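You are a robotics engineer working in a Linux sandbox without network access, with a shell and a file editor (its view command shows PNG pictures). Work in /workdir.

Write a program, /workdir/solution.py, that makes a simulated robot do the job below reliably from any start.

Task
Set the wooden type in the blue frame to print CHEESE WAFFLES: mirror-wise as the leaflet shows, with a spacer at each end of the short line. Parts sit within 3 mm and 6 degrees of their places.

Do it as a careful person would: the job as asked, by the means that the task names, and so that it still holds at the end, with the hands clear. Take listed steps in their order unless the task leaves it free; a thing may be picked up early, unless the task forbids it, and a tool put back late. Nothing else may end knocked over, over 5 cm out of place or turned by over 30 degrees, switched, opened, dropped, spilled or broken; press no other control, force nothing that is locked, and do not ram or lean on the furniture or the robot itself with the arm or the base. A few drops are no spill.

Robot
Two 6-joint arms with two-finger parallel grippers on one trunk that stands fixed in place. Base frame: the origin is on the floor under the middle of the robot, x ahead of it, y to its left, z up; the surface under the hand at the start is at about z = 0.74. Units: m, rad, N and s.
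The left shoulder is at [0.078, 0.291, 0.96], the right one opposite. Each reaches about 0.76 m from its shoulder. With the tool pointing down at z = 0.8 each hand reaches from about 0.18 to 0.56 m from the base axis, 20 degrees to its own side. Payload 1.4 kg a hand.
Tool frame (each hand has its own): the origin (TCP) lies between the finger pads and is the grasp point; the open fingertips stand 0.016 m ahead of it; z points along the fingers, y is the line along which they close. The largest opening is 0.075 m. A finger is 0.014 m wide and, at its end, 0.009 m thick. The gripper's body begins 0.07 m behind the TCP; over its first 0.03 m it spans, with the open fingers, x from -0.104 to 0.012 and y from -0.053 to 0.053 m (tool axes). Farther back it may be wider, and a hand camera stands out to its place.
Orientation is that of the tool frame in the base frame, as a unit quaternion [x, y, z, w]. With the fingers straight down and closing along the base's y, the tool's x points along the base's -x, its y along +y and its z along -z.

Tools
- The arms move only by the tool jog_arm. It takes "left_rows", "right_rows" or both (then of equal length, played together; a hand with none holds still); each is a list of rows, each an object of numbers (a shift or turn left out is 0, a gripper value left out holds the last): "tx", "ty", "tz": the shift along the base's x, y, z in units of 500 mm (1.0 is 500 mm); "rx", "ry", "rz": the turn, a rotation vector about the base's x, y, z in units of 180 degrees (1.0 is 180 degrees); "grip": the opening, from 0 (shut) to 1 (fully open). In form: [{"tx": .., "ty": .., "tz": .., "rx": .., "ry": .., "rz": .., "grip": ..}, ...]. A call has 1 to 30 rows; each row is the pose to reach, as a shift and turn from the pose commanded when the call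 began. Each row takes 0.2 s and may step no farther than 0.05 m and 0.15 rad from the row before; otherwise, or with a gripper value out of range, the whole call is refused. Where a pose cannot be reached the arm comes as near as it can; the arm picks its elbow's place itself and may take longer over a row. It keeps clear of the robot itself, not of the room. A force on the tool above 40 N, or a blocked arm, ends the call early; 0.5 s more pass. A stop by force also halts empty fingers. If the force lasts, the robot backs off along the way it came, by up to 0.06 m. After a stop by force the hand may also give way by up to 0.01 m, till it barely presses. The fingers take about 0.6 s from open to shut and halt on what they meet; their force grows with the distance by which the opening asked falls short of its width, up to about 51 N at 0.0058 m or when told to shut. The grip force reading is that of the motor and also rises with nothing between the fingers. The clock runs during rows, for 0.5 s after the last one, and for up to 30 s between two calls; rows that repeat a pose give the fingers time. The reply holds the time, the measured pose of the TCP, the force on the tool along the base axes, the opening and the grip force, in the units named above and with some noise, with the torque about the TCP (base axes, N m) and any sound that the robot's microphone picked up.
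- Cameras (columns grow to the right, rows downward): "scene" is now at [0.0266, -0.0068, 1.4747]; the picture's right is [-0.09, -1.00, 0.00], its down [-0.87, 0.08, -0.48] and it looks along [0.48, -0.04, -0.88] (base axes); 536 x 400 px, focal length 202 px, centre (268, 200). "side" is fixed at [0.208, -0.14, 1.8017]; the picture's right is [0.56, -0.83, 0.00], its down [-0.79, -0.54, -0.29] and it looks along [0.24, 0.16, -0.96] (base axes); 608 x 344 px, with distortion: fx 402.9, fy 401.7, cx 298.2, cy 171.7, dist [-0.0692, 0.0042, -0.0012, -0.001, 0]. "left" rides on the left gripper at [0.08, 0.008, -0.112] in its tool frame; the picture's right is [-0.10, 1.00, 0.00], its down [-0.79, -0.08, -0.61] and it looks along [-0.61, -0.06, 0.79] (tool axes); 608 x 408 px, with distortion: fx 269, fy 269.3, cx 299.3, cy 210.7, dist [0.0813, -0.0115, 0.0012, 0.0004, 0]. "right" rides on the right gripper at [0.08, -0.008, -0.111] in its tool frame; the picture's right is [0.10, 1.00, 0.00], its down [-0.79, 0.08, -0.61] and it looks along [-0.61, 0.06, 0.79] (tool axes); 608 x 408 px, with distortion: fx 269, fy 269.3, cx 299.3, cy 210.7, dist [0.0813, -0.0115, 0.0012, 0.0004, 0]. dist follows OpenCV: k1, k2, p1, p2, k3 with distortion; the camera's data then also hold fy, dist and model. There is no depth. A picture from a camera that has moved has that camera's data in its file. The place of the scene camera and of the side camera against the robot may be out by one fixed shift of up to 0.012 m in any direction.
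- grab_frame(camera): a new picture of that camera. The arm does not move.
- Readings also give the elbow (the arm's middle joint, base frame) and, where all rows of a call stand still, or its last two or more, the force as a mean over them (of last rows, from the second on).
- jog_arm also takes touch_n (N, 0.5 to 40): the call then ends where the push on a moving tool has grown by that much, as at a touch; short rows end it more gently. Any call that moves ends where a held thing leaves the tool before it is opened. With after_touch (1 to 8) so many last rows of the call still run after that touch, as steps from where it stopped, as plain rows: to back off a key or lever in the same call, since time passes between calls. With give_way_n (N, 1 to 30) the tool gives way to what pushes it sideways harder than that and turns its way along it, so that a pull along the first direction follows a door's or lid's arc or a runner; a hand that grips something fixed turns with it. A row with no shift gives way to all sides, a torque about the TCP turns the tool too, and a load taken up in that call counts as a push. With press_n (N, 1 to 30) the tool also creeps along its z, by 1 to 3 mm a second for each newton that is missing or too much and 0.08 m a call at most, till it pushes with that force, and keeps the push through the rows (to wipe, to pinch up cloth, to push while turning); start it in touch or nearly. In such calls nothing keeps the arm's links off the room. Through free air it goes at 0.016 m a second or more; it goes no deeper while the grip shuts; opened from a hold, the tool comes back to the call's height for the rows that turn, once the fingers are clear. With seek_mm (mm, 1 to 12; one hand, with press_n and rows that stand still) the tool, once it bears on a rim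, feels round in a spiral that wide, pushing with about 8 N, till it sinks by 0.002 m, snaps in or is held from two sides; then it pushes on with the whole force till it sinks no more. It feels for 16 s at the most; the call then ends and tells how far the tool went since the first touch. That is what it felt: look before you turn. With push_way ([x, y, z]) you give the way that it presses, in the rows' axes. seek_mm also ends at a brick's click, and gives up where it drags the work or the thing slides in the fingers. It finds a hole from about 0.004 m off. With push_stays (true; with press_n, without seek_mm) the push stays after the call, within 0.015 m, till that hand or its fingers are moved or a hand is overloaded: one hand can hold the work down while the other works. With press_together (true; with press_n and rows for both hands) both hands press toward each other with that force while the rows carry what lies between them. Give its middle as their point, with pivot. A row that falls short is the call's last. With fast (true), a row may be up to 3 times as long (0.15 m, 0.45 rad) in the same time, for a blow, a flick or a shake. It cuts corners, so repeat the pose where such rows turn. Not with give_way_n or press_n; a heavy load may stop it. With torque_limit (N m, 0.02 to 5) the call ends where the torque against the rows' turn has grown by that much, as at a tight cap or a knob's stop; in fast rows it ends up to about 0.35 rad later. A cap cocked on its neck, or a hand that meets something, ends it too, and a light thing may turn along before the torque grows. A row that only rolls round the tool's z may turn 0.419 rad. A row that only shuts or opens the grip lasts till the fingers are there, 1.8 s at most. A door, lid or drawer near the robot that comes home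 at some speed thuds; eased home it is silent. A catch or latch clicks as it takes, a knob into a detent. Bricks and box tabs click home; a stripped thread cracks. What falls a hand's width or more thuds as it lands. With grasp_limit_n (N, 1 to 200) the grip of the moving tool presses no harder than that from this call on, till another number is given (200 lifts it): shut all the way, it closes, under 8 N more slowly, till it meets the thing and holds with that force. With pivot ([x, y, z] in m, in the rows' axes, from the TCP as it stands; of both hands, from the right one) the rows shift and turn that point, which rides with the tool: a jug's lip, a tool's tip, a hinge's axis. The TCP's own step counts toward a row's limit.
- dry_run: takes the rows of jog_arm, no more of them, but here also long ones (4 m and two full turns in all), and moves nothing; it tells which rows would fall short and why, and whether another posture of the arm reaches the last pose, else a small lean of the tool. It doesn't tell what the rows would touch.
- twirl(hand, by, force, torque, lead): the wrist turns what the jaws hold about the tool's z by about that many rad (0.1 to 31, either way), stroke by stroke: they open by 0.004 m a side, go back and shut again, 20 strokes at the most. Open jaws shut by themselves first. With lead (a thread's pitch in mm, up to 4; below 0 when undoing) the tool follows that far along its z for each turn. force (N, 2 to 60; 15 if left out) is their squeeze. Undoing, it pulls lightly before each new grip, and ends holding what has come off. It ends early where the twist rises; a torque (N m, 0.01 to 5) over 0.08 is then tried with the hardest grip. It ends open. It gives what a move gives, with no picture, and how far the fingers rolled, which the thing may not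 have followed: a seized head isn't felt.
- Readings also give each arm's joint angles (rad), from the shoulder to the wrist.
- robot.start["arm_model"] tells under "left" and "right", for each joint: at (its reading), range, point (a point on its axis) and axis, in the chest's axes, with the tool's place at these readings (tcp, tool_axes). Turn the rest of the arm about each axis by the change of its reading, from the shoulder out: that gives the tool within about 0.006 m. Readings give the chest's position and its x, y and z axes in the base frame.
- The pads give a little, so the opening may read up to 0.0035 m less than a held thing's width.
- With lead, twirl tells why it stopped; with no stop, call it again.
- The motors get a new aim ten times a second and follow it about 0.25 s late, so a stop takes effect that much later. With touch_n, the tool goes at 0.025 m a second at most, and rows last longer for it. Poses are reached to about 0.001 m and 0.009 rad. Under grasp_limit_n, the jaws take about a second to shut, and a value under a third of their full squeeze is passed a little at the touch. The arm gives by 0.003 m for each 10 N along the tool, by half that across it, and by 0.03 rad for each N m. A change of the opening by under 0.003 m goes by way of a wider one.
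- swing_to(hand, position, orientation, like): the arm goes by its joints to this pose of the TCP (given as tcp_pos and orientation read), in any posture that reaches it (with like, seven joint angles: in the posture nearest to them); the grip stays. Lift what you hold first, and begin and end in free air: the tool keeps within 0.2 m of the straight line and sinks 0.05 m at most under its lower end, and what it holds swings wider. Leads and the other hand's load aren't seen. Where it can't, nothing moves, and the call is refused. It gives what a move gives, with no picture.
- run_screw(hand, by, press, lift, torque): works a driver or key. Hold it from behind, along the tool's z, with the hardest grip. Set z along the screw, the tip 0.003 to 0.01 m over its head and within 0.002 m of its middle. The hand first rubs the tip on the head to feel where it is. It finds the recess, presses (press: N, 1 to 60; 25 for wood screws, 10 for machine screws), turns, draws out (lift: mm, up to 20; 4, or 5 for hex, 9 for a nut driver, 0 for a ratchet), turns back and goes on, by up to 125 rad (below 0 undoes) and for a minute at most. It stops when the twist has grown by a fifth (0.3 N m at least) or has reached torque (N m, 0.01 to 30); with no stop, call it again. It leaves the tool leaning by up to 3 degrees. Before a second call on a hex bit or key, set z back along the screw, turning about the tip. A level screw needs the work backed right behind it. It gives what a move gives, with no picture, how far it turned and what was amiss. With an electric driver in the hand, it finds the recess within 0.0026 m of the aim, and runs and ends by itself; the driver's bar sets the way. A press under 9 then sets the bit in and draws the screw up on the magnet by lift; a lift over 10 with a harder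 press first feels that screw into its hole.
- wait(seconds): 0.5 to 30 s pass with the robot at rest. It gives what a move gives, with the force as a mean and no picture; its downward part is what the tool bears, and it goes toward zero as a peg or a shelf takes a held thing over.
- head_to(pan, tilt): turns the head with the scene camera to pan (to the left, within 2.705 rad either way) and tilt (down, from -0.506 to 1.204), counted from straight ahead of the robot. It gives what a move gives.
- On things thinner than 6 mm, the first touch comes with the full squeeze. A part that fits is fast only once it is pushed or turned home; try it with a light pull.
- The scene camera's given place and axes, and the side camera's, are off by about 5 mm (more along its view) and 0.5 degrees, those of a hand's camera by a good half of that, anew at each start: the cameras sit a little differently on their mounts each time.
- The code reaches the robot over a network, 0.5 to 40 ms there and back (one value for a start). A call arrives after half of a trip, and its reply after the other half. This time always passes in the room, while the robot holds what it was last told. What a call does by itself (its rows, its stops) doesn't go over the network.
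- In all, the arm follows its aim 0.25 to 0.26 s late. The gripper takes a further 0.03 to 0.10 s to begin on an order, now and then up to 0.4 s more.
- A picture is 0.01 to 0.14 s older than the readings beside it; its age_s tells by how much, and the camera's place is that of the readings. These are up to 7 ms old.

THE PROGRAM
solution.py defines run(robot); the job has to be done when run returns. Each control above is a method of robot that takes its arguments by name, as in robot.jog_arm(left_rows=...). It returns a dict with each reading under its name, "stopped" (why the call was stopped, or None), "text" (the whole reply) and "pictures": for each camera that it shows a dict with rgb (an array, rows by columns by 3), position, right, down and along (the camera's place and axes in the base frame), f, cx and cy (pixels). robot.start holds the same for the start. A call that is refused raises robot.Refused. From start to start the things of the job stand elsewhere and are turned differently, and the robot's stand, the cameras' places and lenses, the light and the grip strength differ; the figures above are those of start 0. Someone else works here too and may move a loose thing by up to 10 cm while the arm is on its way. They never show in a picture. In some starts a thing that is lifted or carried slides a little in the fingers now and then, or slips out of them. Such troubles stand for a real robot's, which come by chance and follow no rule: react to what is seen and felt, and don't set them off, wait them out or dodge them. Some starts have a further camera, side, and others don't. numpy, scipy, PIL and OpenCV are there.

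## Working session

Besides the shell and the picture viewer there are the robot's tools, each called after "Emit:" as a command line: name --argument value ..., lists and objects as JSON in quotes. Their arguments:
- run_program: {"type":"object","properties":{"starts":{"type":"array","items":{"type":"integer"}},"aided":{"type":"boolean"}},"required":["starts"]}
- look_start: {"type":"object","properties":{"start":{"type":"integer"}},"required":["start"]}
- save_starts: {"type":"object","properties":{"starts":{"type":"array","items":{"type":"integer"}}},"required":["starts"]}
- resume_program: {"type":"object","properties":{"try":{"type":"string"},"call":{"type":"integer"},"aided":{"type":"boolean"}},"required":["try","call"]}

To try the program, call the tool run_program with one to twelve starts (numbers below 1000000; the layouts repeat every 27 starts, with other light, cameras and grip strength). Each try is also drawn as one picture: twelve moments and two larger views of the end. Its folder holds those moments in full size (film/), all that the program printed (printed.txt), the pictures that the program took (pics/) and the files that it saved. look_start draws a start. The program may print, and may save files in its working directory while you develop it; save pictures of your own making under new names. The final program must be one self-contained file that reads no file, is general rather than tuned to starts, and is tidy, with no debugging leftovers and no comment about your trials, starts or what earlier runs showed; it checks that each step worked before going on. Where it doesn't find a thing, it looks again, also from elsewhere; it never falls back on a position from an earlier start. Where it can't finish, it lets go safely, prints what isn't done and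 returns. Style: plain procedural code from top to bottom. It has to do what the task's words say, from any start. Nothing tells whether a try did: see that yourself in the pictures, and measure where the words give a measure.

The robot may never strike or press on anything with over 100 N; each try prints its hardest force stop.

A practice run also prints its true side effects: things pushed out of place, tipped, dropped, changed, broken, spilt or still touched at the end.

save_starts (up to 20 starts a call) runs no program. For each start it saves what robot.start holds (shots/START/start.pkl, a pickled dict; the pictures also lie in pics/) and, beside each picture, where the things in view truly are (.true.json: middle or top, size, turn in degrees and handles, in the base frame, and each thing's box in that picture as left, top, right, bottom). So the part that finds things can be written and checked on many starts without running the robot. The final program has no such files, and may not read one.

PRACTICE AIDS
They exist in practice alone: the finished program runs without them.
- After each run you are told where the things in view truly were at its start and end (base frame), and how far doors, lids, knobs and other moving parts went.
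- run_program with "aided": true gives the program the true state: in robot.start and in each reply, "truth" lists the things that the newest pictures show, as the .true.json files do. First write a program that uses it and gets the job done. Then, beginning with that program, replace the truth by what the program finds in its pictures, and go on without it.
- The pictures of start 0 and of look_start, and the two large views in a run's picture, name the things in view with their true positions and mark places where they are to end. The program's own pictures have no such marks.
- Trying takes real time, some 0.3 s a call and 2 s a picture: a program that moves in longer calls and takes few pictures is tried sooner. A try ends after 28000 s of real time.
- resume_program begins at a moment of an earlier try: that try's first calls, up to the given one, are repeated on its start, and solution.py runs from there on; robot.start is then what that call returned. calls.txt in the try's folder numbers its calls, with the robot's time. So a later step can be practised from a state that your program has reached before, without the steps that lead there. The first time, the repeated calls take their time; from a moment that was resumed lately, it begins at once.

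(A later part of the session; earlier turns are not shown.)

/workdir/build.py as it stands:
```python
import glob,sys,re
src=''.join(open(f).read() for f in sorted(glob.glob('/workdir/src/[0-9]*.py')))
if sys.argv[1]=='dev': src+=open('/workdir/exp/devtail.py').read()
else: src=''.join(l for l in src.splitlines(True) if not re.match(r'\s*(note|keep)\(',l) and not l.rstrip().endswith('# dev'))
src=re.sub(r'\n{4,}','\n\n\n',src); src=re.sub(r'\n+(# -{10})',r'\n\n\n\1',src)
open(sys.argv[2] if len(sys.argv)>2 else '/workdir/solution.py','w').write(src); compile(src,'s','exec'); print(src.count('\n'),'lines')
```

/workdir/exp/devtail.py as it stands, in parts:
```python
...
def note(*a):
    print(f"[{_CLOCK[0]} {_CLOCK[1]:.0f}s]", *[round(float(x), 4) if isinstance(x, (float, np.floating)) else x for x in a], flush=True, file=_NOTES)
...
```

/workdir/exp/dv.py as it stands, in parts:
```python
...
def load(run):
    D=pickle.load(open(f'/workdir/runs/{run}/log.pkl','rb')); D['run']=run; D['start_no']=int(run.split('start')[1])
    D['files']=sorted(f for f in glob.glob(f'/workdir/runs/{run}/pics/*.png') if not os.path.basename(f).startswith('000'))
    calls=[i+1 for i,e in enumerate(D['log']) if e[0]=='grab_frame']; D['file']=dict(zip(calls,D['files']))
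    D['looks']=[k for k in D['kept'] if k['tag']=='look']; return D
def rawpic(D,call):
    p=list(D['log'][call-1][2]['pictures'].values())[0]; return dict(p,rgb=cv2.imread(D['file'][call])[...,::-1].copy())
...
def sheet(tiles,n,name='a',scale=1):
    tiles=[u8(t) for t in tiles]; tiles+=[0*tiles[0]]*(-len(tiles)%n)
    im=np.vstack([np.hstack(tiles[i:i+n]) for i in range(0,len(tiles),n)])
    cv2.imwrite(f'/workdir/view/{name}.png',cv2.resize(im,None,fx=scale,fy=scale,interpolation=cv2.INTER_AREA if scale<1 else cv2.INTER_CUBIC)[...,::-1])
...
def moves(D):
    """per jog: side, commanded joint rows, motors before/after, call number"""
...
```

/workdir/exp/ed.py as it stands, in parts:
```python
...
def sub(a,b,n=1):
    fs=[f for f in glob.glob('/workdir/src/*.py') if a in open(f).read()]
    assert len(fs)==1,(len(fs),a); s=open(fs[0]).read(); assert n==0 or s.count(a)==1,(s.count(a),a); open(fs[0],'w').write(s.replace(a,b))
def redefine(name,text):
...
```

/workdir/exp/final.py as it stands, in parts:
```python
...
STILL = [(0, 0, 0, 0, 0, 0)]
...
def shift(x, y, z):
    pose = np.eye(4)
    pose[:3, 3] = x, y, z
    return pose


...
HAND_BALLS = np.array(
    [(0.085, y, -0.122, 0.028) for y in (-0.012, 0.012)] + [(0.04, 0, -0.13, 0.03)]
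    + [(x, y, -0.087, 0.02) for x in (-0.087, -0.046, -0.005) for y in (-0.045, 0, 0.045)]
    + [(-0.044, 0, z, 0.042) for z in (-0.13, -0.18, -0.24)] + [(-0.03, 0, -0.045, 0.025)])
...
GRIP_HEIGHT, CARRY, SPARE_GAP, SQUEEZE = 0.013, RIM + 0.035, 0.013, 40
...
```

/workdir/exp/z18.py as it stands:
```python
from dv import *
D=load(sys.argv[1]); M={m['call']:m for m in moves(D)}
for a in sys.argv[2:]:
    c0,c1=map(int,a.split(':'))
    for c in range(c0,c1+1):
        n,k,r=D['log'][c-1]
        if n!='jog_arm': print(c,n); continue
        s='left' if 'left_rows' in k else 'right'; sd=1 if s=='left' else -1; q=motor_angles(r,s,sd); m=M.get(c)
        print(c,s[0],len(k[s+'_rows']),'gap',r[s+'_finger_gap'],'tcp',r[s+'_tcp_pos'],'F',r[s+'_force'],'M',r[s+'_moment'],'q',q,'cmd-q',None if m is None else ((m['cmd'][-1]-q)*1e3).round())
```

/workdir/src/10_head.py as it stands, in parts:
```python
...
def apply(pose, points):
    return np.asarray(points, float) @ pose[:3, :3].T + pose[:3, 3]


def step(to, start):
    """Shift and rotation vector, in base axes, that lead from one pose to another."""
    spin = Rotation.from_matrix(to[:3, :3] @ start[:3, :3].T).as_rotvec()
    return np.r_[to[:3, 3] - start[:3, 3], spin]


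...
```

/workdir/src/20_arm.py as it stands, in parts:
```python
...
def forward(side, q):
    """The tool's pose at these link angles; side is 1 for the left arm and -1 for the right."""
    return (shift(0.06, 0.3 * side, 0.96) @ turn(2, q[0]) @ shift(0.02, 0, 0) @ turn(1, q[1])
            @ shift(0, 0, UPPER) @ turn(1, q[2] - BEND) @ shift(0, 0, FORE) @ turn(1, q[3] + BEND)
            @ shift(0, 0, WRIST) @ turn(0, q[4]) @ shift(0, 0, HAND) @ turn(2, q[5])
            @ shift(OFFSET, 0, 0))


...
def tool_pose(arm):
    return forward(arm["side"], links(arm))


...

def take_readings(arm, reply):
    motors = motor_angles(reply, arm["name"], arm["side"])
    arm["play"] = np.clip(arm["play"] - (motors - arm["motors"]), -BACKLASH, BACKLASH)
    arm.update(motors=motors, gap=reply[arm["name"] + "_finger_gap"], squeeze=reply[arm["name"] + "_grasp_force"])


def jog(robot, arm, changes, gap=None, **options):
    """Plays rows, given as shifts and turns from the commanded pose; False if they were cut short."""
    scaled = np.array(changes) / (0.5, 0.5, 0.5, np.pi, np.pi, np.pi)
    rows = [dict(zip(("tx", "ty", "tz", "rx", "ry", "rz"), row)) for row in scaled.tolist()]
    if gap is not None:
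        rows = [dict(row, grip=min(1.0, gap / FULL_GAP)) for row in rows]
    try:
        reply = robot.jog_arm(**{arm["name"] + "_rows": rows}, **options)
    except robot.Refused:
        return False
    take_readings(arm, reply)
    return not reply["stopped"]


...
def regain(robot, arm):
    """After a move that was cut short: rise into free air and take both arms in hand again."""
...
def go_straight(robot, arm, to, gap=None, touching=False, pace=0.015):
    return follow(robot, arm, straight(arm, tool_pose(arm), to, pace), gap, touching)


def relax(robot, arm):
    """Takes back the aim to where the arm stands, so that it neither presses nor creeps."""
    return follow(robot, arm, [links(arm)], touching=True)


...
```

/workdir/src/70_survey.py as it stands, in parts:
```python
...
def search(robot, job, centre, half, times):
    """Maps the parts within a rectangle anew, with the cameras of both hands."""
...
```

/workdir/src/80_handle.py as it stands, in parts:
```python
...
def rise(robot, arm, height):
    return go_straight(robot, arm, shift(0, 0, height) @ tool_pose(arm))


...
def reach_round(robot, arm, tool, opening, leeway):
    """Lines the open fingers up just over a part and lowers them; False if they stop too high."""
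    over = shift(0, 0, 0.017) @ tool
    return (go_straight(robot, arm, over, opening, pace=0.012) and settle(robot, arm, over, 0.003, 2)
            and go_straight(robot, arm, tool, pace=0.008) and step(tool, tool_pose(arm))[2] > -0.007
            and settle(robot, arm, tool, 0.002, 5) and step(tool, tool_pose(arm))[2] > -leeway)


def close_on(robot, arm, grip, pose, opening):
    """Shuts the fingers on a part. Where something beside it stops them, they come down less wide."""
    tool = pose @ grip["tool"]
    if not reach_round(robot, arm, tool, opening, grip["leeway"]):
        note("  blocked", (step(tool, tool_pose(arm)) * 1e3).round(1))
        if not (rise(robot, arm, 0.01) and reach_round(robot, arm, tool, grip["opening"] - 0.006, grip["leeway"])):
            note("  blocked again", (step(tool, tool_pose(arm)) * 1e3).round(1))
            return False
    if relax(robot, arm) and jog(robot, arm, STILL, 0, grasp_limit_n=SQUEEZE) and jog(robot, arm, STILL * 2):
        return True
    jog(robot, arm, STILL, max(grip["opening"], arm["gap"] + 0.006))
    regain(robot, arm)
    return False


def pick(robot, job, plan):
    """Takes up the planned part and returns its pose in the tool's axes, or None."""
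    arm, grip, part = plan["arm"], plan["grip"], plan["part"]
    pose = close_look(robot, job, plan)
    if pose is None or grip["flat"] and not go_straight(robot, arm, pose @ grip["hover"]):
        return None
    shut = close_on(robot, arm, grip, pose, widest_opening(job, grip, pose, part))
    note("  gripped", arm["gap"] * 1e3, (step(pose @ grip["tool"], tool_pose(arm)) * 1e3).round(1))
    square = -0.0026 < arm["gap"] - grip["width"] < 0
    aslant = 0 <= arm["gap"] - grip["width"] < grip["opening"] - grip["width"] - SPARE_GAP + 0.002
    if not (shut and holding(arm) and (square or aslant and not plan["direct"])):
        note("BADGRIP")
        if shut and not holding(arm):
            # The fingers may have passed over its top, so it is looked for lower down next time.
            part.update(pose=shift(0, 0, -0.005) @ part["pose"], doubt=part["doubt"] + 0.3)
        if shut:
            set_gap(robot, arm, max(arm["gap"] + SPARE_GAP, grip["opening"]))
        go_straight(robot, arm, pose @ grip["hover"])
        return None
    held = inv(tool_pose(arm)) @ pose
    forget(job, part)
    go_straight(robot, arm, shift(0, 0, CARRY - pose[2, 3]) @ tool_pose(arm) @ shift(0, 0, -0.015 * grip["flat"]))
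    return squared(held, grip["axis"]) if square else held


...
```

View /workdir/view/a.png

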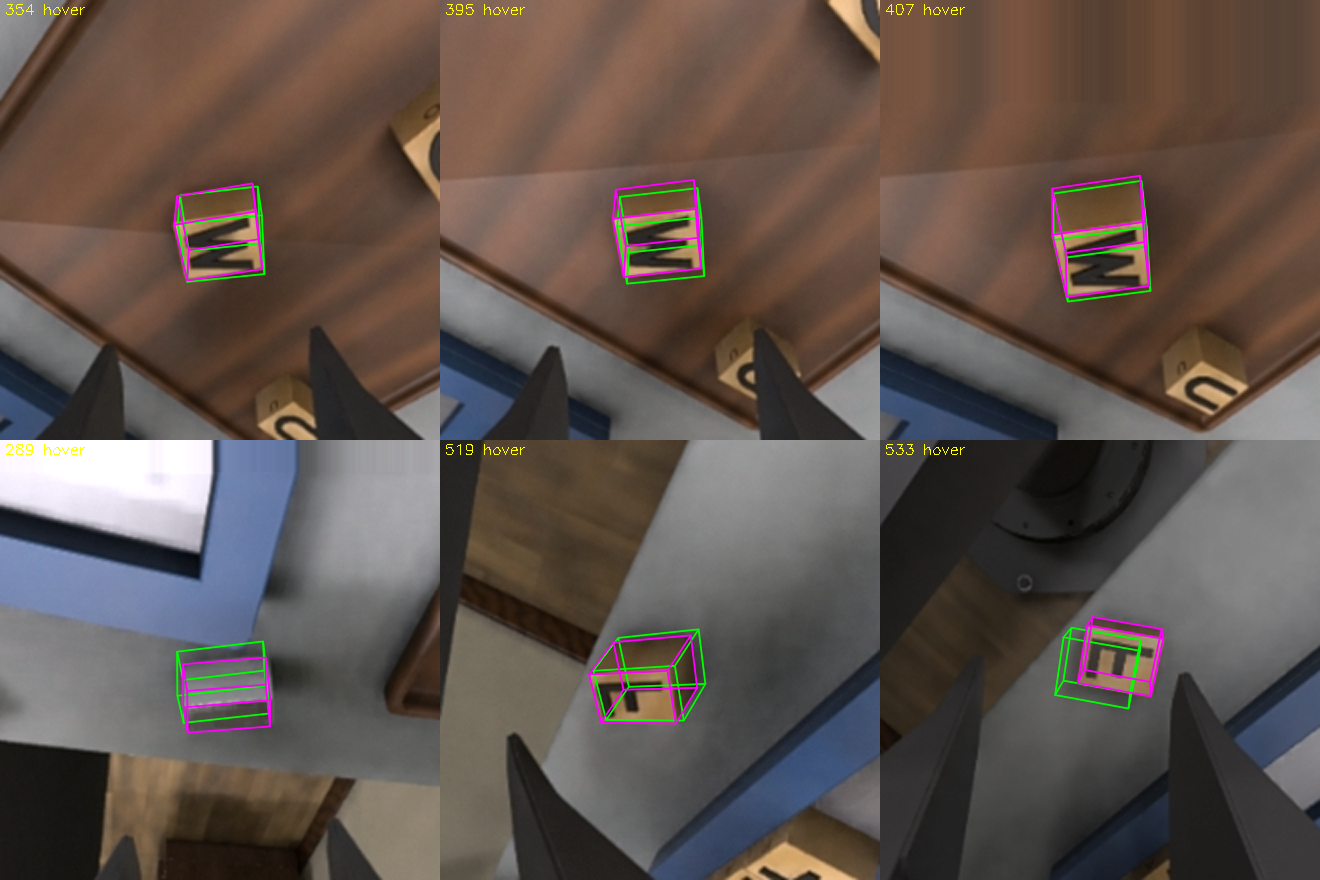

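```bash
cd /workdir/exp; python3 - <<'E'
from dv import *
D=load('019_start218'); n,k,r=D['log'][292]; print(r.keys()); print(D['log'][292][1]['left_rows'][-1]); print(D['log'][292][2]['time_s']-D['log'][291][2]['time_s'])
for m in moves(D):
    if m['side']==1 and 286<=m['call']<=356: print(m['call'],m['q1'],((m['cmd'][-1]-m['q1'])*1e3).round(),(step(forward(1,m['cmd'][-1]),forward(1,m['q1']))*1e3).round(),m['force'])
# all runs: free calls with a large unexplained miss
for run in sorted(glob.glob('/workdir/runs/01[789]*')):
    D=load(os.path.basename(run)); bad=[(m['call'],'lr'[m['side']<0]) for m in moves(D) if abs((m['cmd'][-1]-m['q1'])[3])>.06 and abs(m['force'][2])<5 and np.linalg.norm(m['force'])<6]
    if bad: print(D['run'],len(bad),bad[:6],bad[-1])
E
grep -l -i "short" /workdir/runs/*/printed.txt | head
```

```text
dict_keys(['stopped', 'time_s', 'left_tcp_pos', 'left_orientation', 'left_force', 'left_moment', 'left_finger_gap', 'left_grasp_force', 'left_joint angles', 'left_elbow', 'left hand out of reach, approached as far as the arm can', 'right_tcp_pos', 'right_orientation', 'right_force', 'right_moment', 'right_finger_gap', 'right_grasp_force', 'right_joint angles', 'right_elbow', "left joints allow a turn about the tool's z of", 'chest position', 'chest axes', 'head pan, tilt', 'pictures'])
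{'tx': 0.0009479754034039667, 'ty': 0.008970459226429195, 'tz': -0.04852600250363426, 'rx': 0.0021215063630912676, 'ry': 0.0011543335198892742, 'rz': 0.005411685637456152}
0.7999999999999545
286 [-0.92  0.58  1.72  0.65 -0.22  0.69] [ -6. -23.  12. -19. -20. -13.] [  2.  -2.   7. -16. -33.  11.] [ 5.  -5.9 -1.8]
288 [-1.11  0.95  1.01  1.26  0.4   1.75] [ -4.  33. -23.  11.  21.  16.] [ -5.  -2.  -9.   4.  26. -16.] [-6.3 11.3 -0.4]
290 [-1.09  0.81  1.25  1.17  0.38  1.78] [  5. -30.  11. -19. -12.  10.] [  6.  -3.  10. -32. -29.  -5.] [ 4.7 -9.8 -1.1]
292 [-1.12  1.02  1.06  1.16  0.39  1.78] [ -6.  27. -10.   2.  22.  12.] [ -7.  -1. -10.   3.  27. -15.] [-4.4 10.   0.8]
293 [-1.12  1.02  1.06  1.16  0.4   1.78] [ -0.  53.  41. -71.  22.  -1.] [ -6.   4. -34.  12.  30.   3.] [-1.8  4.   2.1]
294 [-1.12  0.99  0.98  1.26  0.39  1.79] [ -5. -15.  45. -64.   1.  -2.] [ -0.  -5.  -4. -30. -14.  -3.] [ 0.7  0.6 -3.7]
295 [-1.12  1.    1.02  1.21  0.4   1.78] [ -0.  49.  55. -78.  20. -17.] [ -6.   5. -35.  21.  31.  17.] [-0.5  0.2  2.6]
296 [-1.12  1.    1.02  1.21  0.4   1.78] [  2.  49.  55. -81.  18. -16.] [ -5.   5. -35.  19.  28.  18.] [0.2 0.4 2.5]
297 [-1.12  1.    1.04  1.2   0.4   1.78] [  1.  49.  43. -69.   2. -14.] [ -2.   5. -33.  25.  13.  14.] [ 1.3 -0.8  1.7]
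298 [-1.12  1.02  1.08  1.14  0.4   1.78] [ -0.  62.  28. -60.  -0.  -0.] [ -3.   6. -35.  27.  13.   0.] [ 0.6 -0.9  3.2]
299 [-1.12  0.96  0.93  1.34  0.4   1.78] [ -1. -21.  55. -65.  -0.  -3.] [  1.  -3.  -4. -27. -13.   2.] [ 2.3 -4.4 -3.2]
300 [-1.12  0.97  0.94  1.33  0.4   1.78] [  1.  46.  64. -79.  -0.  -0.] [ -2.   5. -37.  29.  14.   1.] [0.  0.1 3.6]
302 [-1.1   0.82  1.13  1.29  0.38  1.81] [  8. -29.  88. -95.  -8.   6.] [  5.   1. -10. -30. -24.   1.] [  5.8 -11.3   0.2]
304 [-0.1  -0.95  1.9   1.48 -0.08 -0.08] [106. -73. 123. -40.  55.  65.] [ -4.   3. -26.   0.  13.  21.] [0.5 2.  4.7]
353 [-0.5   0.24  2.11  0.67  0.02  0.15] [   2.   58.   62. -110.   15.   16.] [ -5.   1. -29.  -7.  15. -16.] [0.4 0.7 2.4]
355 [-0.49  0.34  2.18  0.49 -0.01  0.1 ] [  11.   73.   44. -107.  -11.  -13.] [ -3.   6. -28.  12.   5.  25.] [-0.3 -0.8  3.1]
356 [-0.49  0.34  2.18  0.49  0.01  0.1 ] [  11.   73.   44. -105.   17.   -0.] [ -5.   3. -28.  -9.  18.   9.] [ 0.6 -0.6  2.5]
017_start29 1 [(302, 'l')] (302, 'l')
017_start58 2 [(255, 'l'), (471, 'r')] (471, 'r')
017_start59 3 [(281, 'l'), (317, 'l'), (505, 'r')] (505, 'r')
017_start63 1 [(309, 'l')] (309, 'l')
017_start70 28 [(343, 'l'), (344, 'l'), (354, 'r'), (356, 'r'), (360, 'r'), (368, 'r')] (437, 'r')
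017_start76 1 [(297, 'l')] (297, 'l')
018_start30 1 [(643, 'r')] (643, 'r')
018_start34 1 [(89, 'r')] (89, 'r')
018_start38 1 [(284, 'l')] (284, 'l')
018_start40 2 [(359, 'l'), (566, 'r')] (566, 'r')
018_start47 1 [(256, 'l')] (256, 'l')
018_start48 4 [(277, 'l'), (293, 'l'), (444, 'r'), (599, 'r')] (599, 'r')
018_start50 1 [(441, 'l')] (441, 'l')
018_start70 1 [(313, 'r')] (313, 'r')
019_start216 1 [(295, 'l')] (295, 'l')
019_start218 59 [(293, 'l'), (294, 'l'), (295, 'l'), (296, 'l'), (297, 'l'), (298, 'l')] (526, 'l')
019_start224 2 [(263, 'l'), (268, 'l')] (268, 'l')
019_start238 1 [(300, 'l')] (300, 'l')
019_start240 1 [(312, 'r')] (312, 'r')
019_start242 1 [(327, 'l')] (327, 'l')
/workdir/runs/004_start0/printed.txt
```

```bash
cd /workdir/exp; python3 - <<'E'
from dv import *
import collections,re
C=collections.defaultdict(list)
for run in sorted(glob.glob('/workdir/runs/01[5-9]*')):
    D=load(os.path.basename(run))
    for i,(n,k,r) in enumerate(D['log']):
        if isinstance(r,dict):
            for key,v in r.items():
                if re.fullmatch(r'stopped|time_s|pictures|chest.*|head pan, tilt|(left|right)_\w+( angles)?',key): continue
                C[re.sub('left|right','X',key)].append((D['run'][:3]+':'+D['run'][9:],i+1,n,v))
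for k,v in C.items():
    print(k,len(v),v[0][3])
    if len(v)<400:
        R=collections.defaultdict(list)
        for a in v: R[a[0]].append(a[1])
        print('   ',dict(R)); print('   ',[a[3] for a in v if a[0]>'017'][:14])
E
```

```text
truth 24845 [{'name': 'type frame', 'centre': [0.381, -0.034, 0.751], 'size': [0.188, 0.116, 0.022], 'yaw': 95.0, 'tilt': 0, 'foot_top_z': [0.74, 0.762]}, {'name': 'letter c block', 'centre': [0.538, -0.233, 0.752], 'size': [0.022, 0.028, 0.023], 'yaw': 70.0, 'tilt': 0, 'foot_top_z': [0.74, 0.763]}, {'name': 'letter h block', 'centre': [0.544, -0.376, 0.752], 'size': [0.022, 0.028, 0.023], 'yaw': -35.0, 'tilt': 0, 'foot_top_z': [0.74, 0.763]}, {'name': 'letter e block', 'centre': [0.28, 0.204, 0.752], 'size': [0.022, 0.028, 0.023], 'yaw': 179.0, 'tilt': 0, 'foot_top_z': [0.74, 0.763]}, {'name': 'letter e block', 'centre': [0.375, -0.265, 0.757], 'size': [0.022, 0.028, 0.023], 'yaw': 109.0, 'tilt': 0, 'foot_top_z': [0.745, 0.768]}, {'name': 'letter s block', 'centre': [0.487, -0.134, 0.752], 'size': [0.022, 0.028, 0.023], 'yaw': -71.0, 'tilt': 0, 'foot_top_z': [0.74, 0.763]}, {'name': 'letter e block', 'centre': [0.577, 0.172, 0.752], 'size': [0.022, 0.028, 0.023], 'yaw': -176.0, 'tilt': 0, 'foot_top_z': [0.74, 0.763]}, {'name': 'letter w block', 'centre': [0.281, 0.0, 0.752], 'size': [0.022, 0.028, 0.023], 'yaw': 74.0, 'tilt': 0, 'foot_top_z': [0.74, 0.763]}, {'name': 'letter a block', 'centre': [0.507, 0.03, 0.752], 'size': [0.022, 0.028, 0.023], 'yaw': -62.0, 'tilt': 0, 'foot_top_z': [0.74, 0.763]}, {'name': 'letter f block', 'centre': [0.327, -0.249, 0.757], 'size': [0.022, 0.028, 0.023], 'yaw': -84.0, 'tilt': 0, 'foot_top_z': [0.745, 0.768]}, {'name': 'letter f block', 'centre': [0.322, 0.31, 0.752], 'size': [0.022, 0.028, 0.023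], 'yaw': 3.0, 'tilt': 0, 'foot_top_z': [0.74, 0.763]}, {'name': 'letter l block', 'centre': [0.543, -0.168, 0.752], 'size': [0.022, 0.028, 0.023], 'yaw': -62.0, 'tilt': 0, 'foot_top_z': [0.74, 0.763]}, {'name': 'letter e block', 'centre': [0.598, 0.232, 0.752], 'size': [0.022, 0.028, 0.023], 'yaw': 172.0, 'tilt': 0, 'foot_top_z': [0.74, 0.763]}, {'name': 'letter s block', 'centre': [0.499, -0.026, 0.752], 'size': [0.022, 0.028, 0.023], 'yaw': -162.0, 'tilt': 0, 'foot_top_z': [0.74, 0.763]}, {'name': 'metal spacer', 'centre': [0.288, -0.082, 0.75], 'size': [0.011, 0.028, 0.02], 'yaw': -156.0, 'tilt': 0, 'foot_top_z': [0.74, 0.76]}, {'name': 'metal spacer', 'centre': [0.319, 0.147, 0.755], 'size': [0.011, 0.028, 0.02], 'yaw': -3.0, 'tilt': 0, 'foot_top_z': [0.745, 0.765]}]
taken 6214 
X joints allow a turn about the tool's z of 25207 [4.189, 0.0]
X_mean force 8498 [0.76, 0.23, 3.28]
stops so far 567 1, the hardest at 41 N
stopped in row 5 (X hand) 1 the force on the tool passed its limit at 41 N (the readings are from after the stop); the commanded pose is now the measured one
    {'015:0': [163]}
    []
X hand out of reach, approached as far as the arm can 29 row 4 (row 4: the arm can't take that pose from this posture; short by 0.017 m and 0.087 rad)
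    {'015:17': [393, 395], '015:8': [262, 280], '016:108': [293], '016:32': [305, 307, 309, 328, 344, 361, 377, 378, 379, 381, 401, 406, 410], '016:43': [183, 509], '017:52': [454], '017:70': [339, 343, 354, 368, 378], '019:218': [293, 518, 524]}
    ["row 4 (row 4: the arm would meet the robot's body; short by 0.004 m and 0.0 rad)", "row 20 (row 20: the arm would meet the robot's body; short by 0.018 m and 0.087 rad)", 'row 9 (row 9: joint 4 at its end (1 is at the shoulder); short by 0.009 m and 0.052 rad)', "row 17 (row 17: the arm would meet the robot's body; short by 0.006 m and 0.035 rad)", "row 13 (row 13: the arm would meet the robot's body; short by 0.009 m and 0.035 rad)", "row 15 (row 15: the arm would meet the robot's body; short by 0.018 m and 0.035 rad)", "row 1 (row 1: the arm would meet the robot's body; short by 0.004 m and 0.0 rad)", "row 12 (row 12: the arm would meet the robot's body; short by 0.007 m and 0.017 rad)", "row 4 (row 4: the arm would meet the robot's body; short by 0.006 m and 0.0 rad)"]
stopped in row 1 (X hand) 3 the force on the tool passed its limit at 40 N (the readings are from after the stop); the commanded pose is now the measured one
    {'015:17': [394], '016:44': [371], '017:59': [256]}
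    ['the held thing left the tool; the commanded pose is now the measured one']
stopped in row 3 (X hand) 1 the force on the tool passed its limit at 40 N (the readings are from after the stop); the commanded pose is now the measured one
    {'015:17': [395]}
    []
stopped (X hand) 1 the force on the tool passed its limit at 40 N (the readings are from after the stop); the commanded pose is now the measured one
    {'015:17': [396]}
    []
stopped in row 6 (X hand) 1 the held thing left the tool; the commanded pose is now the measured one
    {'017:70': [284]}
    ['the held thing left the tool; the commanded pose is now the measured one']
```

```bash
cd /workdir/exp; python3 z18.py 019_start232 270:280 294:295 309:315 329:338 | cut -c1-200; python3 - <<'E'
from dv import *
T=[]
for run,c in (('019_start218',533),('019_start218',542),('019_start232',267),('019_start232',306)):
    D=load(run); T.append(rawpic(D,c)['rgb'])
sheet(T,2)
E
```

```text
270 r 7 gap 0.0428 tcp [0.2204, -0.3085, 0.7808] F [1.1, 2.4, 2.2] M [0.09, 0.02, -0.09] q [-0.22  0.18  2.57  0.57  0.08  1.15] cmd-q [-15.  25.  14. -26.   9. -17.]
271 r 3 gap 0.0428 tcp [0.2234, -0.3077, 0.7801] F [-3.9, 3.2, 1.6] M [-0.09, 0.11, -0.04] q [-0.22  0.19  2.56  0.56  0.07  1.14] cmd-q [-13.  18.  -4. -27. -16. -14.]
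272 r 5 gap 0.0423 tcp [0.2201, -0.3064, 0.7724] F [-3.6, -1.0, 18.1] M [-0.12, -0.59, -0.09] q [-0.22  0.23  2.57  0.53  0.07  1.15] cmd-q [ -9.  49.  23. -77.  -1.   4.]
273 r 3 gap 0.043 tcp [0.2235, -0.3083, 0.7849] F [-0.2, 0.0, -2.7] M [-0.01, -0.09, 0.04] q [-0.22  0.16  2.56  0.58  0.07  1.15] cmd-q [ -5.  -2. -10.   4.  -0.  -3.]
274 r 3 gap 0.0368 tcp [0.2235, -0.307, 0.7798] F [-4.8, 1.4, 2.0] M [0.02, 0.07, -0.06] q [-0.22  0.18  2.56  0.56  0.07  1.14] cmd-q [ -5.  23. -11. -19.  -0. -14.]
275 r 5 gap 0.0363 tcp [0.2207, -0.3063, 0.7705] F [-2.5, -0.8, 17.3] M [-0.08, -0.51, -0.05] q [-0.22  0.23  2.57  0.52  0.07  1.15] cmd-q [ -5.  49.  23. -70.  -0.   5.]
276 r 3 gap 0.0364 tcp [0.2206, -0.3063, 0.7704] F [-3.0, -1.8, 20.1] M [-0.08, -0.63, -0.23] q [-0.21  0.23  2.57  0.52  0.07  1.14] cmd-q [ -6.  56.  27. -80.  -0. -17.]
277 r 3 gap 0.0363 tcp [0.2207, -0.3064, 0.7705] F [-0.5, -2.1, 19.2] M [-0.1, -0.48, -0.17] q [-0.22  0.23  2.57  0.52  0.07  1.14] cmd-q [ -4.  56.  27. -80.  -0.  -4.]
278 r 3 gap 0.0363 tcp [0.2207, -0.3064, 0.7705] F [-0.4, -2.2, 19.2] M [-0.08, -0.46, -0.12] q [-0.22  0.23  2.57  0.52  0.07  1.14] cmd-q [ -5.  56.  27. -80.   1.  -2.]
279 r 3 gap 0.0364 tcp [0.2208, -0.3062, 0.7705] F [-0.6, -2.7, 19.6] M [-0.12, -0.55, -0.07] q [-0.22  0.23  2.57  0.52  0.07  1.14] cmd-q [ -5.  56.  27. -80.  -0.   9.]
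280 r 3 gap 0.0364 tcp [0.2207, -0.3066, 0.7705] F [-1.1, -1.3, 20.9] M [-0.1, -0.44, -0.06] q [-0.22  0.23  2.57  0.52  0.07  1.14] cmd-q [ -3.  56.  27. -80.  -0.   9.]
294 r 7 gap 0.0428 tcp [0.2197, -0.3078, 0.7789] F [0.5, 2.6, 1.6] M [0.07, 0.07, -0.07] q [-0.22  0.18  2.57  0.56  0.08  1.13] cmd-q [-16.  22.  13. -24.  12. -12.]
295 r 5 gap 0.042 tcp [0.2178, -0.306, 0.7711] F [-3.4, -1.2, 18.3] M [-0.1, -0.53, -0.06] q [-0.23  0.22  2.58  0.51  0.06  1.14] cmd-q [ -9.  54.  16. -68.  -9.   8.]
309 r 7 gap 0.0427 tcp [0.2198, -0.3078, 0.7807] F [0.9, 1.7, 2.5] M [0.11, 0.07, -0.08] q [-0.39  0.38  2.43  0.68 -0.12  0.88] cmd-q [-12.  27.   9. -26.  12. -14.]
310 r 4 gap 0.0428 tcp [0.2201, -0.3052, 0.7738] F [-1.7, -3.8, 12.9] M [-0.09, -0.3, -0.11] q [-0.38  0.42  2.43  0.64 -0.13  0.88] cmd-q [  3.  51.  14. -64. -17.  10.]
311 r 3 gap 0.0424 tcp [0.2201, -0.3044, 0.7738] F [-1.7, -2.8, 14.1] M [-0.12, -0.39, -0.1] q [-0.38  0.43  2.42  0.65 -0.13  0.89] cmd-q [ -1.  48.  10. -79. -16.   8.]
312 r 3 gap 0.0425 tcp [0.2197, -0.3046, 0.7737] F [-0.8, -2.5, 15.0] M [-0.08, -0.34, -0.09] q [-0.39  0.43  2.42  0.65 -0.13  0.89] cmd-q [ -3.  48.  24. -80.  -1.   8.]
313 r 3 gap 0.0425 tcp [0.2196, -0.3046, 0.7737] F [0.2, -3.2, 14.6] M [-0.07, -0.3, -0.08] q [-0.39  0.43  2.42  0.65 -0.13  0.88] cmd-q [ -5.  48.  24. -80.  -1.  10.]
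314 r 3 gap 0.0425 tcp [0.2197, -0.3046, 0.7737] F [1.7, -3.3, 13.8] M [-0.08, -0.28, -0.1] q [-0.39  0.43  2.42  0.65 -0.13  0.88] cmd-q [ -4.  48.  22. -79.   1.  10.]
315 r 3 gap 0.0425 tcp [0.2197, -0.3046, 0.7737] F [1.7, -2.8, 13.9] M [-0.06, -0.32, -0.06] q [-0.39  0.43  2.42  0.65 -0.13  0.88] cmd-q [ -5.  48.  22. -79.   1.  10.]
329 r 7 gap 0.043 tcp [0.222, -0.3092, 0.7773] F [0.1, 3.0, 2.7] M [0.09, 0.06, -0.07] q [-0.22  0.19  2.56  0.55  0.08  1.14] cmd-q [-17.  20.  16. -27.   8. -18.]
330 r 4 gap 0.0426 tcp [0.2228, -0.3079, 0.77] F [-0.4, -1.1, 17.1] M [-0.05, -0.36, -0.14] q [-0.23  0.23  2.57  0.51  0.06  1.12] cmd-q [ -4.  51.  29. -77.  -8.  -0.]
331 r 3 gap 0.0426 tcp [0.2262, -0.3094, 0.782] F [1.5, 1.2, -3.9] M [-0.03, -0.08, -0.07] q [-0.23  0.19  2.54  0.57  0.06  1.12] cmd-q [ -7. -15.   1.   2.  -2.  -6.]
332 r 3 gap 0.0368 tcp [0.2262, -0.3087, 0.7805] F [3.7, -2.3, -1.7] M [0.1, 0.06, 0.07] q [-0.22  0.18  2.56  0.55  0.08  1.14] cmd-q [  2. -14.  22. -28.   8.   9.]
333 r 3 gap 0.0368 tcp [0.2207, -0.3064, 0.7808] F [4.3, -1.8, -2.2] M [-0.1, -0.06, 0.07] q [-0.22  0.17  2.57  0.56  0.07  1.14] cmd-q [ -5.  -9.  14.   1. -11.   7.]
334 r 5 gap 0.0368 tcp [0.2173, -0.3063, 0.7626] F [-0.3, -1.0, 3.9] M [0.09, 0.03, 0.0] q [-0.22  0.26  2.59  0.47  0.08  1.14] cmd-q [ -9.  20.  13. -41.  10.  -5.]
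335 r 3 gap 0.0367 tcp [0.2177, -0.306, 0.7624] F [-2.3, 1.1, -5.4] M [0.02, -0.01, -0.04] q [-0.22  0.26  2.59  0.47  0.07  1.14] cmd-q [ -5. -19. -19. -44.   2.  -5.]
336 r 3 gap 0.0367 tcp [0.2179, -0.3058, 0.7626] F [-0.8, 0.6, -5.0] M [0.04, -0.03, -0.03] q [-0.22  0.26  2.59  0.47  0.07  1.14] cmd-q [ -9. -18. -19. -44.  -2.  -5.]
337 r 3 gap 0.0367 tcp [0.2179, -0.3059, 0.7628] F [-0.4, -0.3, -5.0] M [0.07, -0.04, -0.03] q [-0.22  0.26  2.59  0.47  0.07  1.14] cmd-q [ -7. -18. -19. -44.  -2.  -5.]
338 r 3 gap 0.0367 tcp [0.2188, -0.3071, 0.7627] F [-2.2, 0.8, -5.4] M [0.04, 0.01, -0.02] q [-0.22  0.26  2.58  0.48  0.07  1.14] cmd-q [ -7. -16. -17. -45.  -2.  -5.]
```

View /workdir/view/a.png

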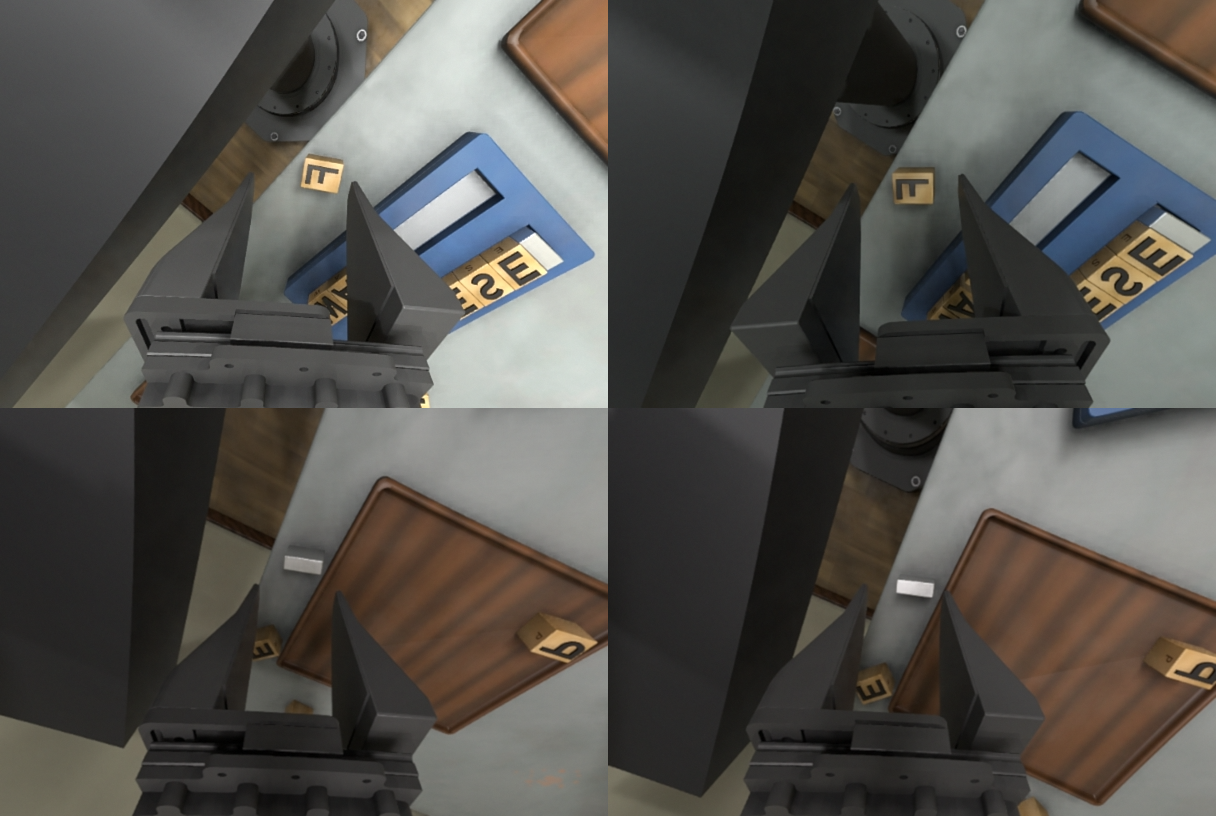

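```bash
cd /workdir/exp; cat > z19.py <<'E'
from dv import *
import re
def gaps(P):
    at=apply(P,HAND_BALLS[:,:3]); x,y,z=at.T
    g=np.maximum.reduce([x-.18,np.abs(y)-.42,np.abs(z-.9)-.03])-HAND_BALLS[:,3]; return g.min(),g.argmin(),at[g.argmin()]
OK=[]
for run in sorted(glob.glob('/workdir/runs/01[6-9]*')):
    D=load(os.path.basename(run)); dirty=set(); M={m['call']:m for m in moves(D)}
    for i,(n,k,r) in enumerate(D['log']):
        if n=='swing_to': dirty.discard(1 if k['hand']=='left' else -1)
        m=M.get(i+1)
        if m is None or m['side'] in dirty: continue
        t=[v for key,v in r.items() if 'out of reach' in key]
        if t:
            row=int(re.search(r'row (\d+)',t[0])[1]); q=m['cmd'][row]; P=forward(m['side'],q); dirty.add(m['side'])
            print(D['run'],i+1,m['side'],'of',len(m['cmd'])-1,t[0][:75],'| q',q,'tcp',P[:3,3],*gaps(P))
        else:
            for q in m['cmd'][1:]:
                P=forward(m['side'],q)
                if P[0,3]<.3: OK.append((*gaps(P),D['run'],i+1))
OK.sort(key=lambda o:o[0]); seen=set()
for o in OK:
    if o[3] not in seen and len(seen)<10: seen.add(o[3]); print('ok',round(o[0],4),*o[1:])
E
python3 z19.py
```

```text
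016_start108 293 1 of 1 row 1 (row 1: the arm can't take that pose from this posture; short by 0.0  | q [-0.7   0.9   1.33  0.89  0.02  0.78] tcp [0.41 0.04 0.78] 0.16193231966032626 9 [0.36 0.04 0.87]
016_start32 305 -1 of 7 row 5 (row 5: the arm would meet the robot's body; short by 0.005 m and 0.0 | q [ 1.1   1.21  0.83  1.09 -0.8  -1.46] tcp [0.21 0.19 0.77] -0.006815872549261786 5 [0.19 0.16 0.9 ]
016_start32 328 -1 of 6 row 2 (row 2: the arm would meet the robot's body; short by 0.01 m and 0.0  | q [ 1.1   0.91  1.32  0.59 -0.73 -1.04] tcp [0.21 0.19 0.8 ] -0.014592566296285674 5 [0.19 0.16 0.93]
016_start32 344 -1 of 7 row 2 (row 2: the arm would meet the robot's body; short by 0.007 m and 0.0 | q [ 1.11  0.9   1.3   0.62 -0.73 -1.01] tcp [0.21 0.19 0.81] -0.016450708380030554 5 [0.18 0.17 0.93]
016_start32 361 -1 of 7 row 3 (row 3: the arm would meet the robot's body; short by 0.013 m and 0.0 | q [ 1.11  0.92  1.31  0.58 -0.73 -1.01] tcp [0.21 0.19 0.8 ] -0.01628996233039896 5 [0.18 0.17 0.92]
016_start32 377 -1 of 7 row 5 (row 5: the arm would meet the robot's body; short by 0.009 m and 0.0 | q [ 1.1   0.94  1.36  0.51 -0.73 -1.05] tcp [0.22 0.19 0.78] -0.014344435041051994 5 [0.19 0.16 0.9 ]
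016_start32 401 -1 of 4 row 1 (row 1: the arm would meet the robot's body; short by 0.006 m and 0.0 | q [ 1.1   1.2   0.87  1.07 -0.82 -1.52] tcp [0.21 0.19 0.77] -0.004891341446797436 5 [0.2  0.16 0.9 ]
016_start43 183 1 of 1 row 1 (row 1: the arm can't take that pose from this posture; short by 0.0  | q [-1.07  1.09  1.02  1.02 -0.04  1.54] tcp [ 0.34 -0.11  0.77] 0.03915434594071461 3 [ 0.24 -0.12  0.85]
016_start43 509 -1 of 15 row 4 (row 4: the arm would meet the robot's body; short by 0.004 m and 0.1 | q [-0.7   0.21  2.34  0.8  -0.07  0.27] tcp [ 0.21 -0.39  0.82] -0.0023675567299359206 9 [ 0.18 -0.44  0.91]
017_start52 454 1 of 5 row 4 (row 4: the arm would meet the robot's body; short by 0.004 m and 0.0 | q [-1.01  0.86  1.57  0.87  0.66  1.78] tcp [ 0.22 -0.07  0.76] -0.013408170871153657 3 [ 0.19 -0.04  0.88]
017_start70 339 1 of 22 row 20 (row 20: the arm would meet the robot's body; short by 0.018 m and 0 | q [-1.65  0.14  1.83  1.13 -0.4   0.15] tcp [0.11 0.02 0.96] 0.043233622617179494 15 [ 0.09 -0.    1.  ]
017_start70 354 -1 of 19 row 17 (row 17: the arm would meet the robot's body; short by 0.006 m and 0 | q [ 0.54  0.23  2.37  0.61 -0.83 -1.24] tcp [ 0.21 -0.1   0.82] 0.00261882439856111 8 [ 0.2  -0.13  0.93]
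017_start70 378 1 of 17 row 15 (row 15: the arm would meet the robot's body; short by 0.018 m and 0 | q [-1.11  1.11  0.87  1.46  0.26  0.04] tcp [ 0.2  -0.07  0.82] -0.007294544775886546 9 [ 0.19 -0.11  0.92]
019_start218 293 1 of 5 row 1 (row 1: the arm would meet the robot's body; short by 0.004 m and 0.0 | q [-1.12  1.05  1.08  1.13  0.41  1.78] tcp [ 0.24 -0.14  0.77] -0.013936765459949024 3 [ 0.19 -0.11  0.89]
ok -0.0217 1 [ 0.19 -0.11  0.93] 016_start43 389
ok -0.0179 0 [0.19 0.   0.91] 019_start218 543
ok -0.0173 1 [ 0.19 -0.11  0.94] 018_start70 393
ok -0.0167 1 [ 0.19 -0.11  0.94] 019_start232 425
ok -0.0152 1 [ 0.19 -0.17  0.92] 017_start45 280
ok -0.014 3 [ 0.19 -0.34  0.87] 017_start59 472
ok -0.0132 3 [ 0.19 -0.04  0.9 ] 017_start52 453
ok -0.0131 0 [0.19 0.   0.92] 017_start29 395
ok -0.0092 9 [ 0.19 -0.32  0.87] 017_start70 269
ok -0.0074 1 [0.2  0.19 0.91] 019_start222 222
```

```bash
cd /workdir; cp -r src src_019; PYTHONPATH=exp python3 - <<'E'
from ed import *
sub('''    """Plays rows, given as shifts and turns from the commanded pose; False if they were cut short."""''','''    """Plays rows, given as shifts and turns from the commanded pose; False if they were stopped or fell short."""''')
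sub('''    take_readings(arm, reply)
    return not reply["stopped"]
''','''    take_readings(arm, reply)
    note("SHORT", *[v for k, v in reply.items() if "out of reach" in k]) if any("out of reach" in k for k in reply) else 0
    return not (reply["stopped"] or any("out of reach" in heading for heading in reply))
'''.replace('heading','key'))
redefine('close_on','''def close_on(robot, arm, grip, pose, opening):
    """Shuts the fingers on a part. Where something beside it stops them, they come down less wide, and
    then a little to either side."""
    tool, narrow = pose @ grip["tool"], grip["opening"] - 0.006
    for aside, gap in ((0, opening), (0, narrow), (0.0025, narrow), (-0.0025, narrow)):
        if reach_round(robot, arm, tool @ shift(0, aside, 0), gap, grip["leeway"]):
            break
        note("  blocked", (step(tool, tool_pose(arm)) * 1e3).round(1))
        if step(tool, tool_pose(arm))[2] < -0.03 or not rise(robot, arm, 0.01):
            return False
    else:
        return False
    if relax(robot, arm) and jog(robot, arm, STILL, 0, grasp_limit_n=SQUEEZE) and jog(robot, arm, STILL * 2):
        return True
    jog(robot, arm, STILL, max(grip["opening"], arm["gap"] + 0.006))
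    regain(robot, arm)
    return False
''')
sub('''        go_straight(robot, arm, pose @ grip["hover"])
        return None
''','''        if go_straight(robot, arm, pose @ grip["hover"]):
            regain(robot, arm)
        return None
''')
E
grep -n -A32 "^def pick" src/80_handle.py; grep -n -A12 "^def regain" src/20_arm.py; python3 build.py final exp/final.py; python3 exp/lint.py exp/final.py
awk -F'[][ ]' '($2>=418 && $2<=452)' runs/019_start222/notes.txt | cut -c1-130 | grep -v settle | head -50;  awk -F'[][ ]' '($2>=214 && $2<=228)' runs/019_start224/notes.txt | cut -c1-130;  awk -F'[][ ]' '($2>=280 && $2<=302)' runs/019_start226/notes.txt | cut -c1-130
```

```text
120:def pick(robot, job, plan):
121-    """Takes up the planned part and returns its pose in the tool's axes, or None."""
122-    arm, grip, part = plan["arm"], plan["grip"], plan["part"]
123-    pose = close_look(robot, job, plan)
124-    if pose is None or grip["flat"] and not go_straight(robot, arm, pose @ grip["hover"]):
125-        return None
126-    shut = close_on(robot, arm, grip, pose, widest_opening(job, grip, pose, part))
127-    note("  gripped", arm["gap"] * 1e3, (step(pose @ grip["tool"], tool_pose(arm)) * 1e3).round(1))
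128-    square = -0.0026 < arm["gap"] - grip["width"] < 0
129-    aslant = 0 <= arm["gap"] - grip["width"] < grip["opening"] - grip["width"] - SPARE_GAP + 0.002
130-    if not (shut and holding(arm) and (square or aslant and not plan["direct"])):
131-        note("BADGRIP")
132-        if shut and not holding(arm):
133-            # The fingers may have passed over its top, so it is looked for lower down next time.
134-            part.update(pose=shift(0, 0, -0.005) @ part["pose"], doubt=part["doubt"] + 0.3)
135-        if shut:
136-            set_gap(robot, arm, max(arm["gap"] + SPARE_GAP, grip["opening"]))
137-        if go_straight(robot, arm, pose @ grip["hover"]):
138-            regain(robot, arm)
139-        return None
140-    held = inv(tool_pose(arm)) @ pose
141-    forget(job, part)
142-    go_straight(robot, arm, shift(0, 0, CARRY - pose[2, 3]) @ tool_pose(arm) @ shift(0, 0, -0.015 * grip["flat"]))
143-    return squared(held, grip["axis"]) if square else held
144-
145-
146-def put_down(robot, job, arm, place, held, origin):
147-    """Stands the held part on a free spot, turned so that it can be taken to its place from there."""
148-    grip = carrying(held, arm["gap"])
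149-    for _ in range(4):
150-        pose = best_stopover(job, arm, grip, None, origin, *stopovers(job, place, None))[1]
151-        tool = pose @ grip["tool"]
152-        if go(robot, job, arm, shift(0, 0, CARRY - pose[2, 3]) @ tool) and holding(arm):
100:def regain(robot, arm):
101-    """After a move that was cut short: rise into free air and take both arms in hand again."""
102-    lift = np.clip(RIM + 0.075 - tool_pose(arm)[2, 3], 0, 0.07)
103-    jog(robot, arm, [(0, 0, lift * k / 4, 0, 0, 0) for k in (1, 2, 3, 4, 4)])
104-    for each in (arm["other"], arm):
105-        swing(robot, each, each["motors"])
106-    jog(robot, arm, STILL)
107-
108-
109-def follow(robot, arm, path, gap=None, touching=False):
110-    """Runs through link angles, one set a row. Each motor is led ahead by its joint's friction
111-    and backlash; the lead is learnt from where the free moves come to rest."""
112-    side, start = arm["side"], links(arm)
1640 lines
unused top []
unused keys []
long []
no doc ['turn', 'blend', 'look', 'run']
[419 759s]   pinpoint 0.92 [-2.  0. -1. 54.]
[426 768s]   gripped 26.9 [ 0.8 -2.9  0.4 -0.4  4.6 -7.8]
[430 774s]   held 0.9 [  0.   -0.5  -3.6 -25.  -23.8  -2.1]
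[430 774s]   frame None
[436 787s]    edge -4.9 -0.2 3.0
[437 789s]    edge -5.2 -0.1 -8.7
[438 791s]    edge -4.7 1.6 -8.6
[439 795s]    edge -5.8 1.9 -10.2
[440 797s]    edge -6.9 0.4 -10.6
[441 799s]    edge 1.9 0.5 -9.0
[442 800s]    edge 1.7 -0.0 -10.2
[446 805s] TROUBLE
[448 808s]   in place _ 0.9 -0.7 -0.3
[448 808s]   in place C 0.93 -0.2 -0.4
[448 808s]   in place H 0.93 -0.6 -0.4
[448 808s]   in place E 0.94 -1.0 -0.2
[448 808s]   in place E 0.93 -0.8 -0.2
[448 808s]   in place S 0.94 -0.6 -0.2
[448 808s]   in place E 0.93 -0.8 -0.2
[448 808s]   in place _ 0.9 0.2 -0.4
[448 808s]   in place W 0.94 -0.6 0.2
[448 808s]   in place A 0.95 -0.6 0.6
[448 808s]   in place F 0.94 -0.8 0.4
[448 808s]   in place F 0.94 -0.8 0.0
[448 808s]   in place L 0.95 -0.8 0.6
[448 808s]   in place E 0.95 -0.8 0.2
[448 808s] PROOF [-0.1 -0.2 -0.2  0.   0.   0.   0.  -0.2  0.4  0.8  0.6  0.2  0.8  0.4]
[448 808s] PLAN S right True 0.519 [-24.   0.] 0.294 [ 0.5301 -0.0491]
[451 816s]   pinpoint 0.93 [ 3.  5. -3. 24.]
[216 390s]   in place S 0.94 0.0 -0.4
[216 390s] PLAN E left True 0.8345 [0. 0.] 0.0315 [0.4907 0.4144]
[219 398s]   pinpoint 0.91 [ 4.  2. -4. -8.]
[220 400s]    settle [-0.  -0.6 -0.3 -1.1 -0.5  2.2]
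[221 402s]    settle [ 1.  -0.4 -0.5  0.7 -7.5  1.8]
[224 406s]   gripped 0.1 [-0.3 -0.4 -1.3  1.8 -3.5  1.8]
[224 406s] BADGRIP
[226 409s] PLAN E left True 1.5315 [0. 0.] 0.0315 [0.4837 0.3271]
[228 415s]   pinpoint 0.91 [ 3.  2. -4. 32.]
[280 511s]    settle [ 0.8  0.9 -0.2 -3.2 -1.4  1.1]
[283 516s]   gripped 26.6 [ -3.2  -5.5  -8.  -19.5  12.2  -0.9]
[287 521s]   held 0.6 [  -0.7   -0.5   -4.9   -9.4 -115.3   40.3]
[287 521s]   frame [-0.1 -0.7 -0.1 -5.6 -1.   1.7]
[288 524s]    edge -8.6 -3.7 8.9
[289 527s]    edge -5.3 -0.8 -8.7
[290 529s]    edge -6.3 7.4 -8.2
[291 534s]    edge -17.9 -7.8 29.9
[291 534s]   NOT IN
[294 537s]   held 0.59 [ -2.    0.5  -5.9  26.  -99.   20.3]
[294 537s]   frame [-0.3 -0.1 -0.3 -7.1  0.6 -0. ]
[295 540s]    edge -7.6 -3.8 5.3
[296 543s]    edge -4.0 -1.6 -11.4
[297 545s]    edge -3.8 -0.9 -11.2
[298 549s]    edge -8.9 0.6 -11.9
[299 551s]    edge -8.1 -1.5 -13.7
[300 554s]    edge 6.6 -0.3 -15.9
[301 555s]    edge 5.3 0.1 -17.7
```

```bash
cd /workdir
cat > exp/evs.sh <<'E'
#!/bin/bash
for r in /workdir/runs/$1_*; do echo "$(basename $r): $(grep -E 'BADGRIP|NOT IN|TROUBLE|DROPPED|TAKE OUT|tamped|not seen|blocked|STOPPED|REFUSED|SHORT|frame None' $r/notes.txt | sed -E 's/^\[([0-9]+) [0-9]+s\] +/\1:/; s/\[.*//; s/\(row.*//' | tr '\n' ';' | cut -c1-420)"; done
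E
chmod +x exp/evs.sh; python3 build.py dev
```

```text
1705 lines
```

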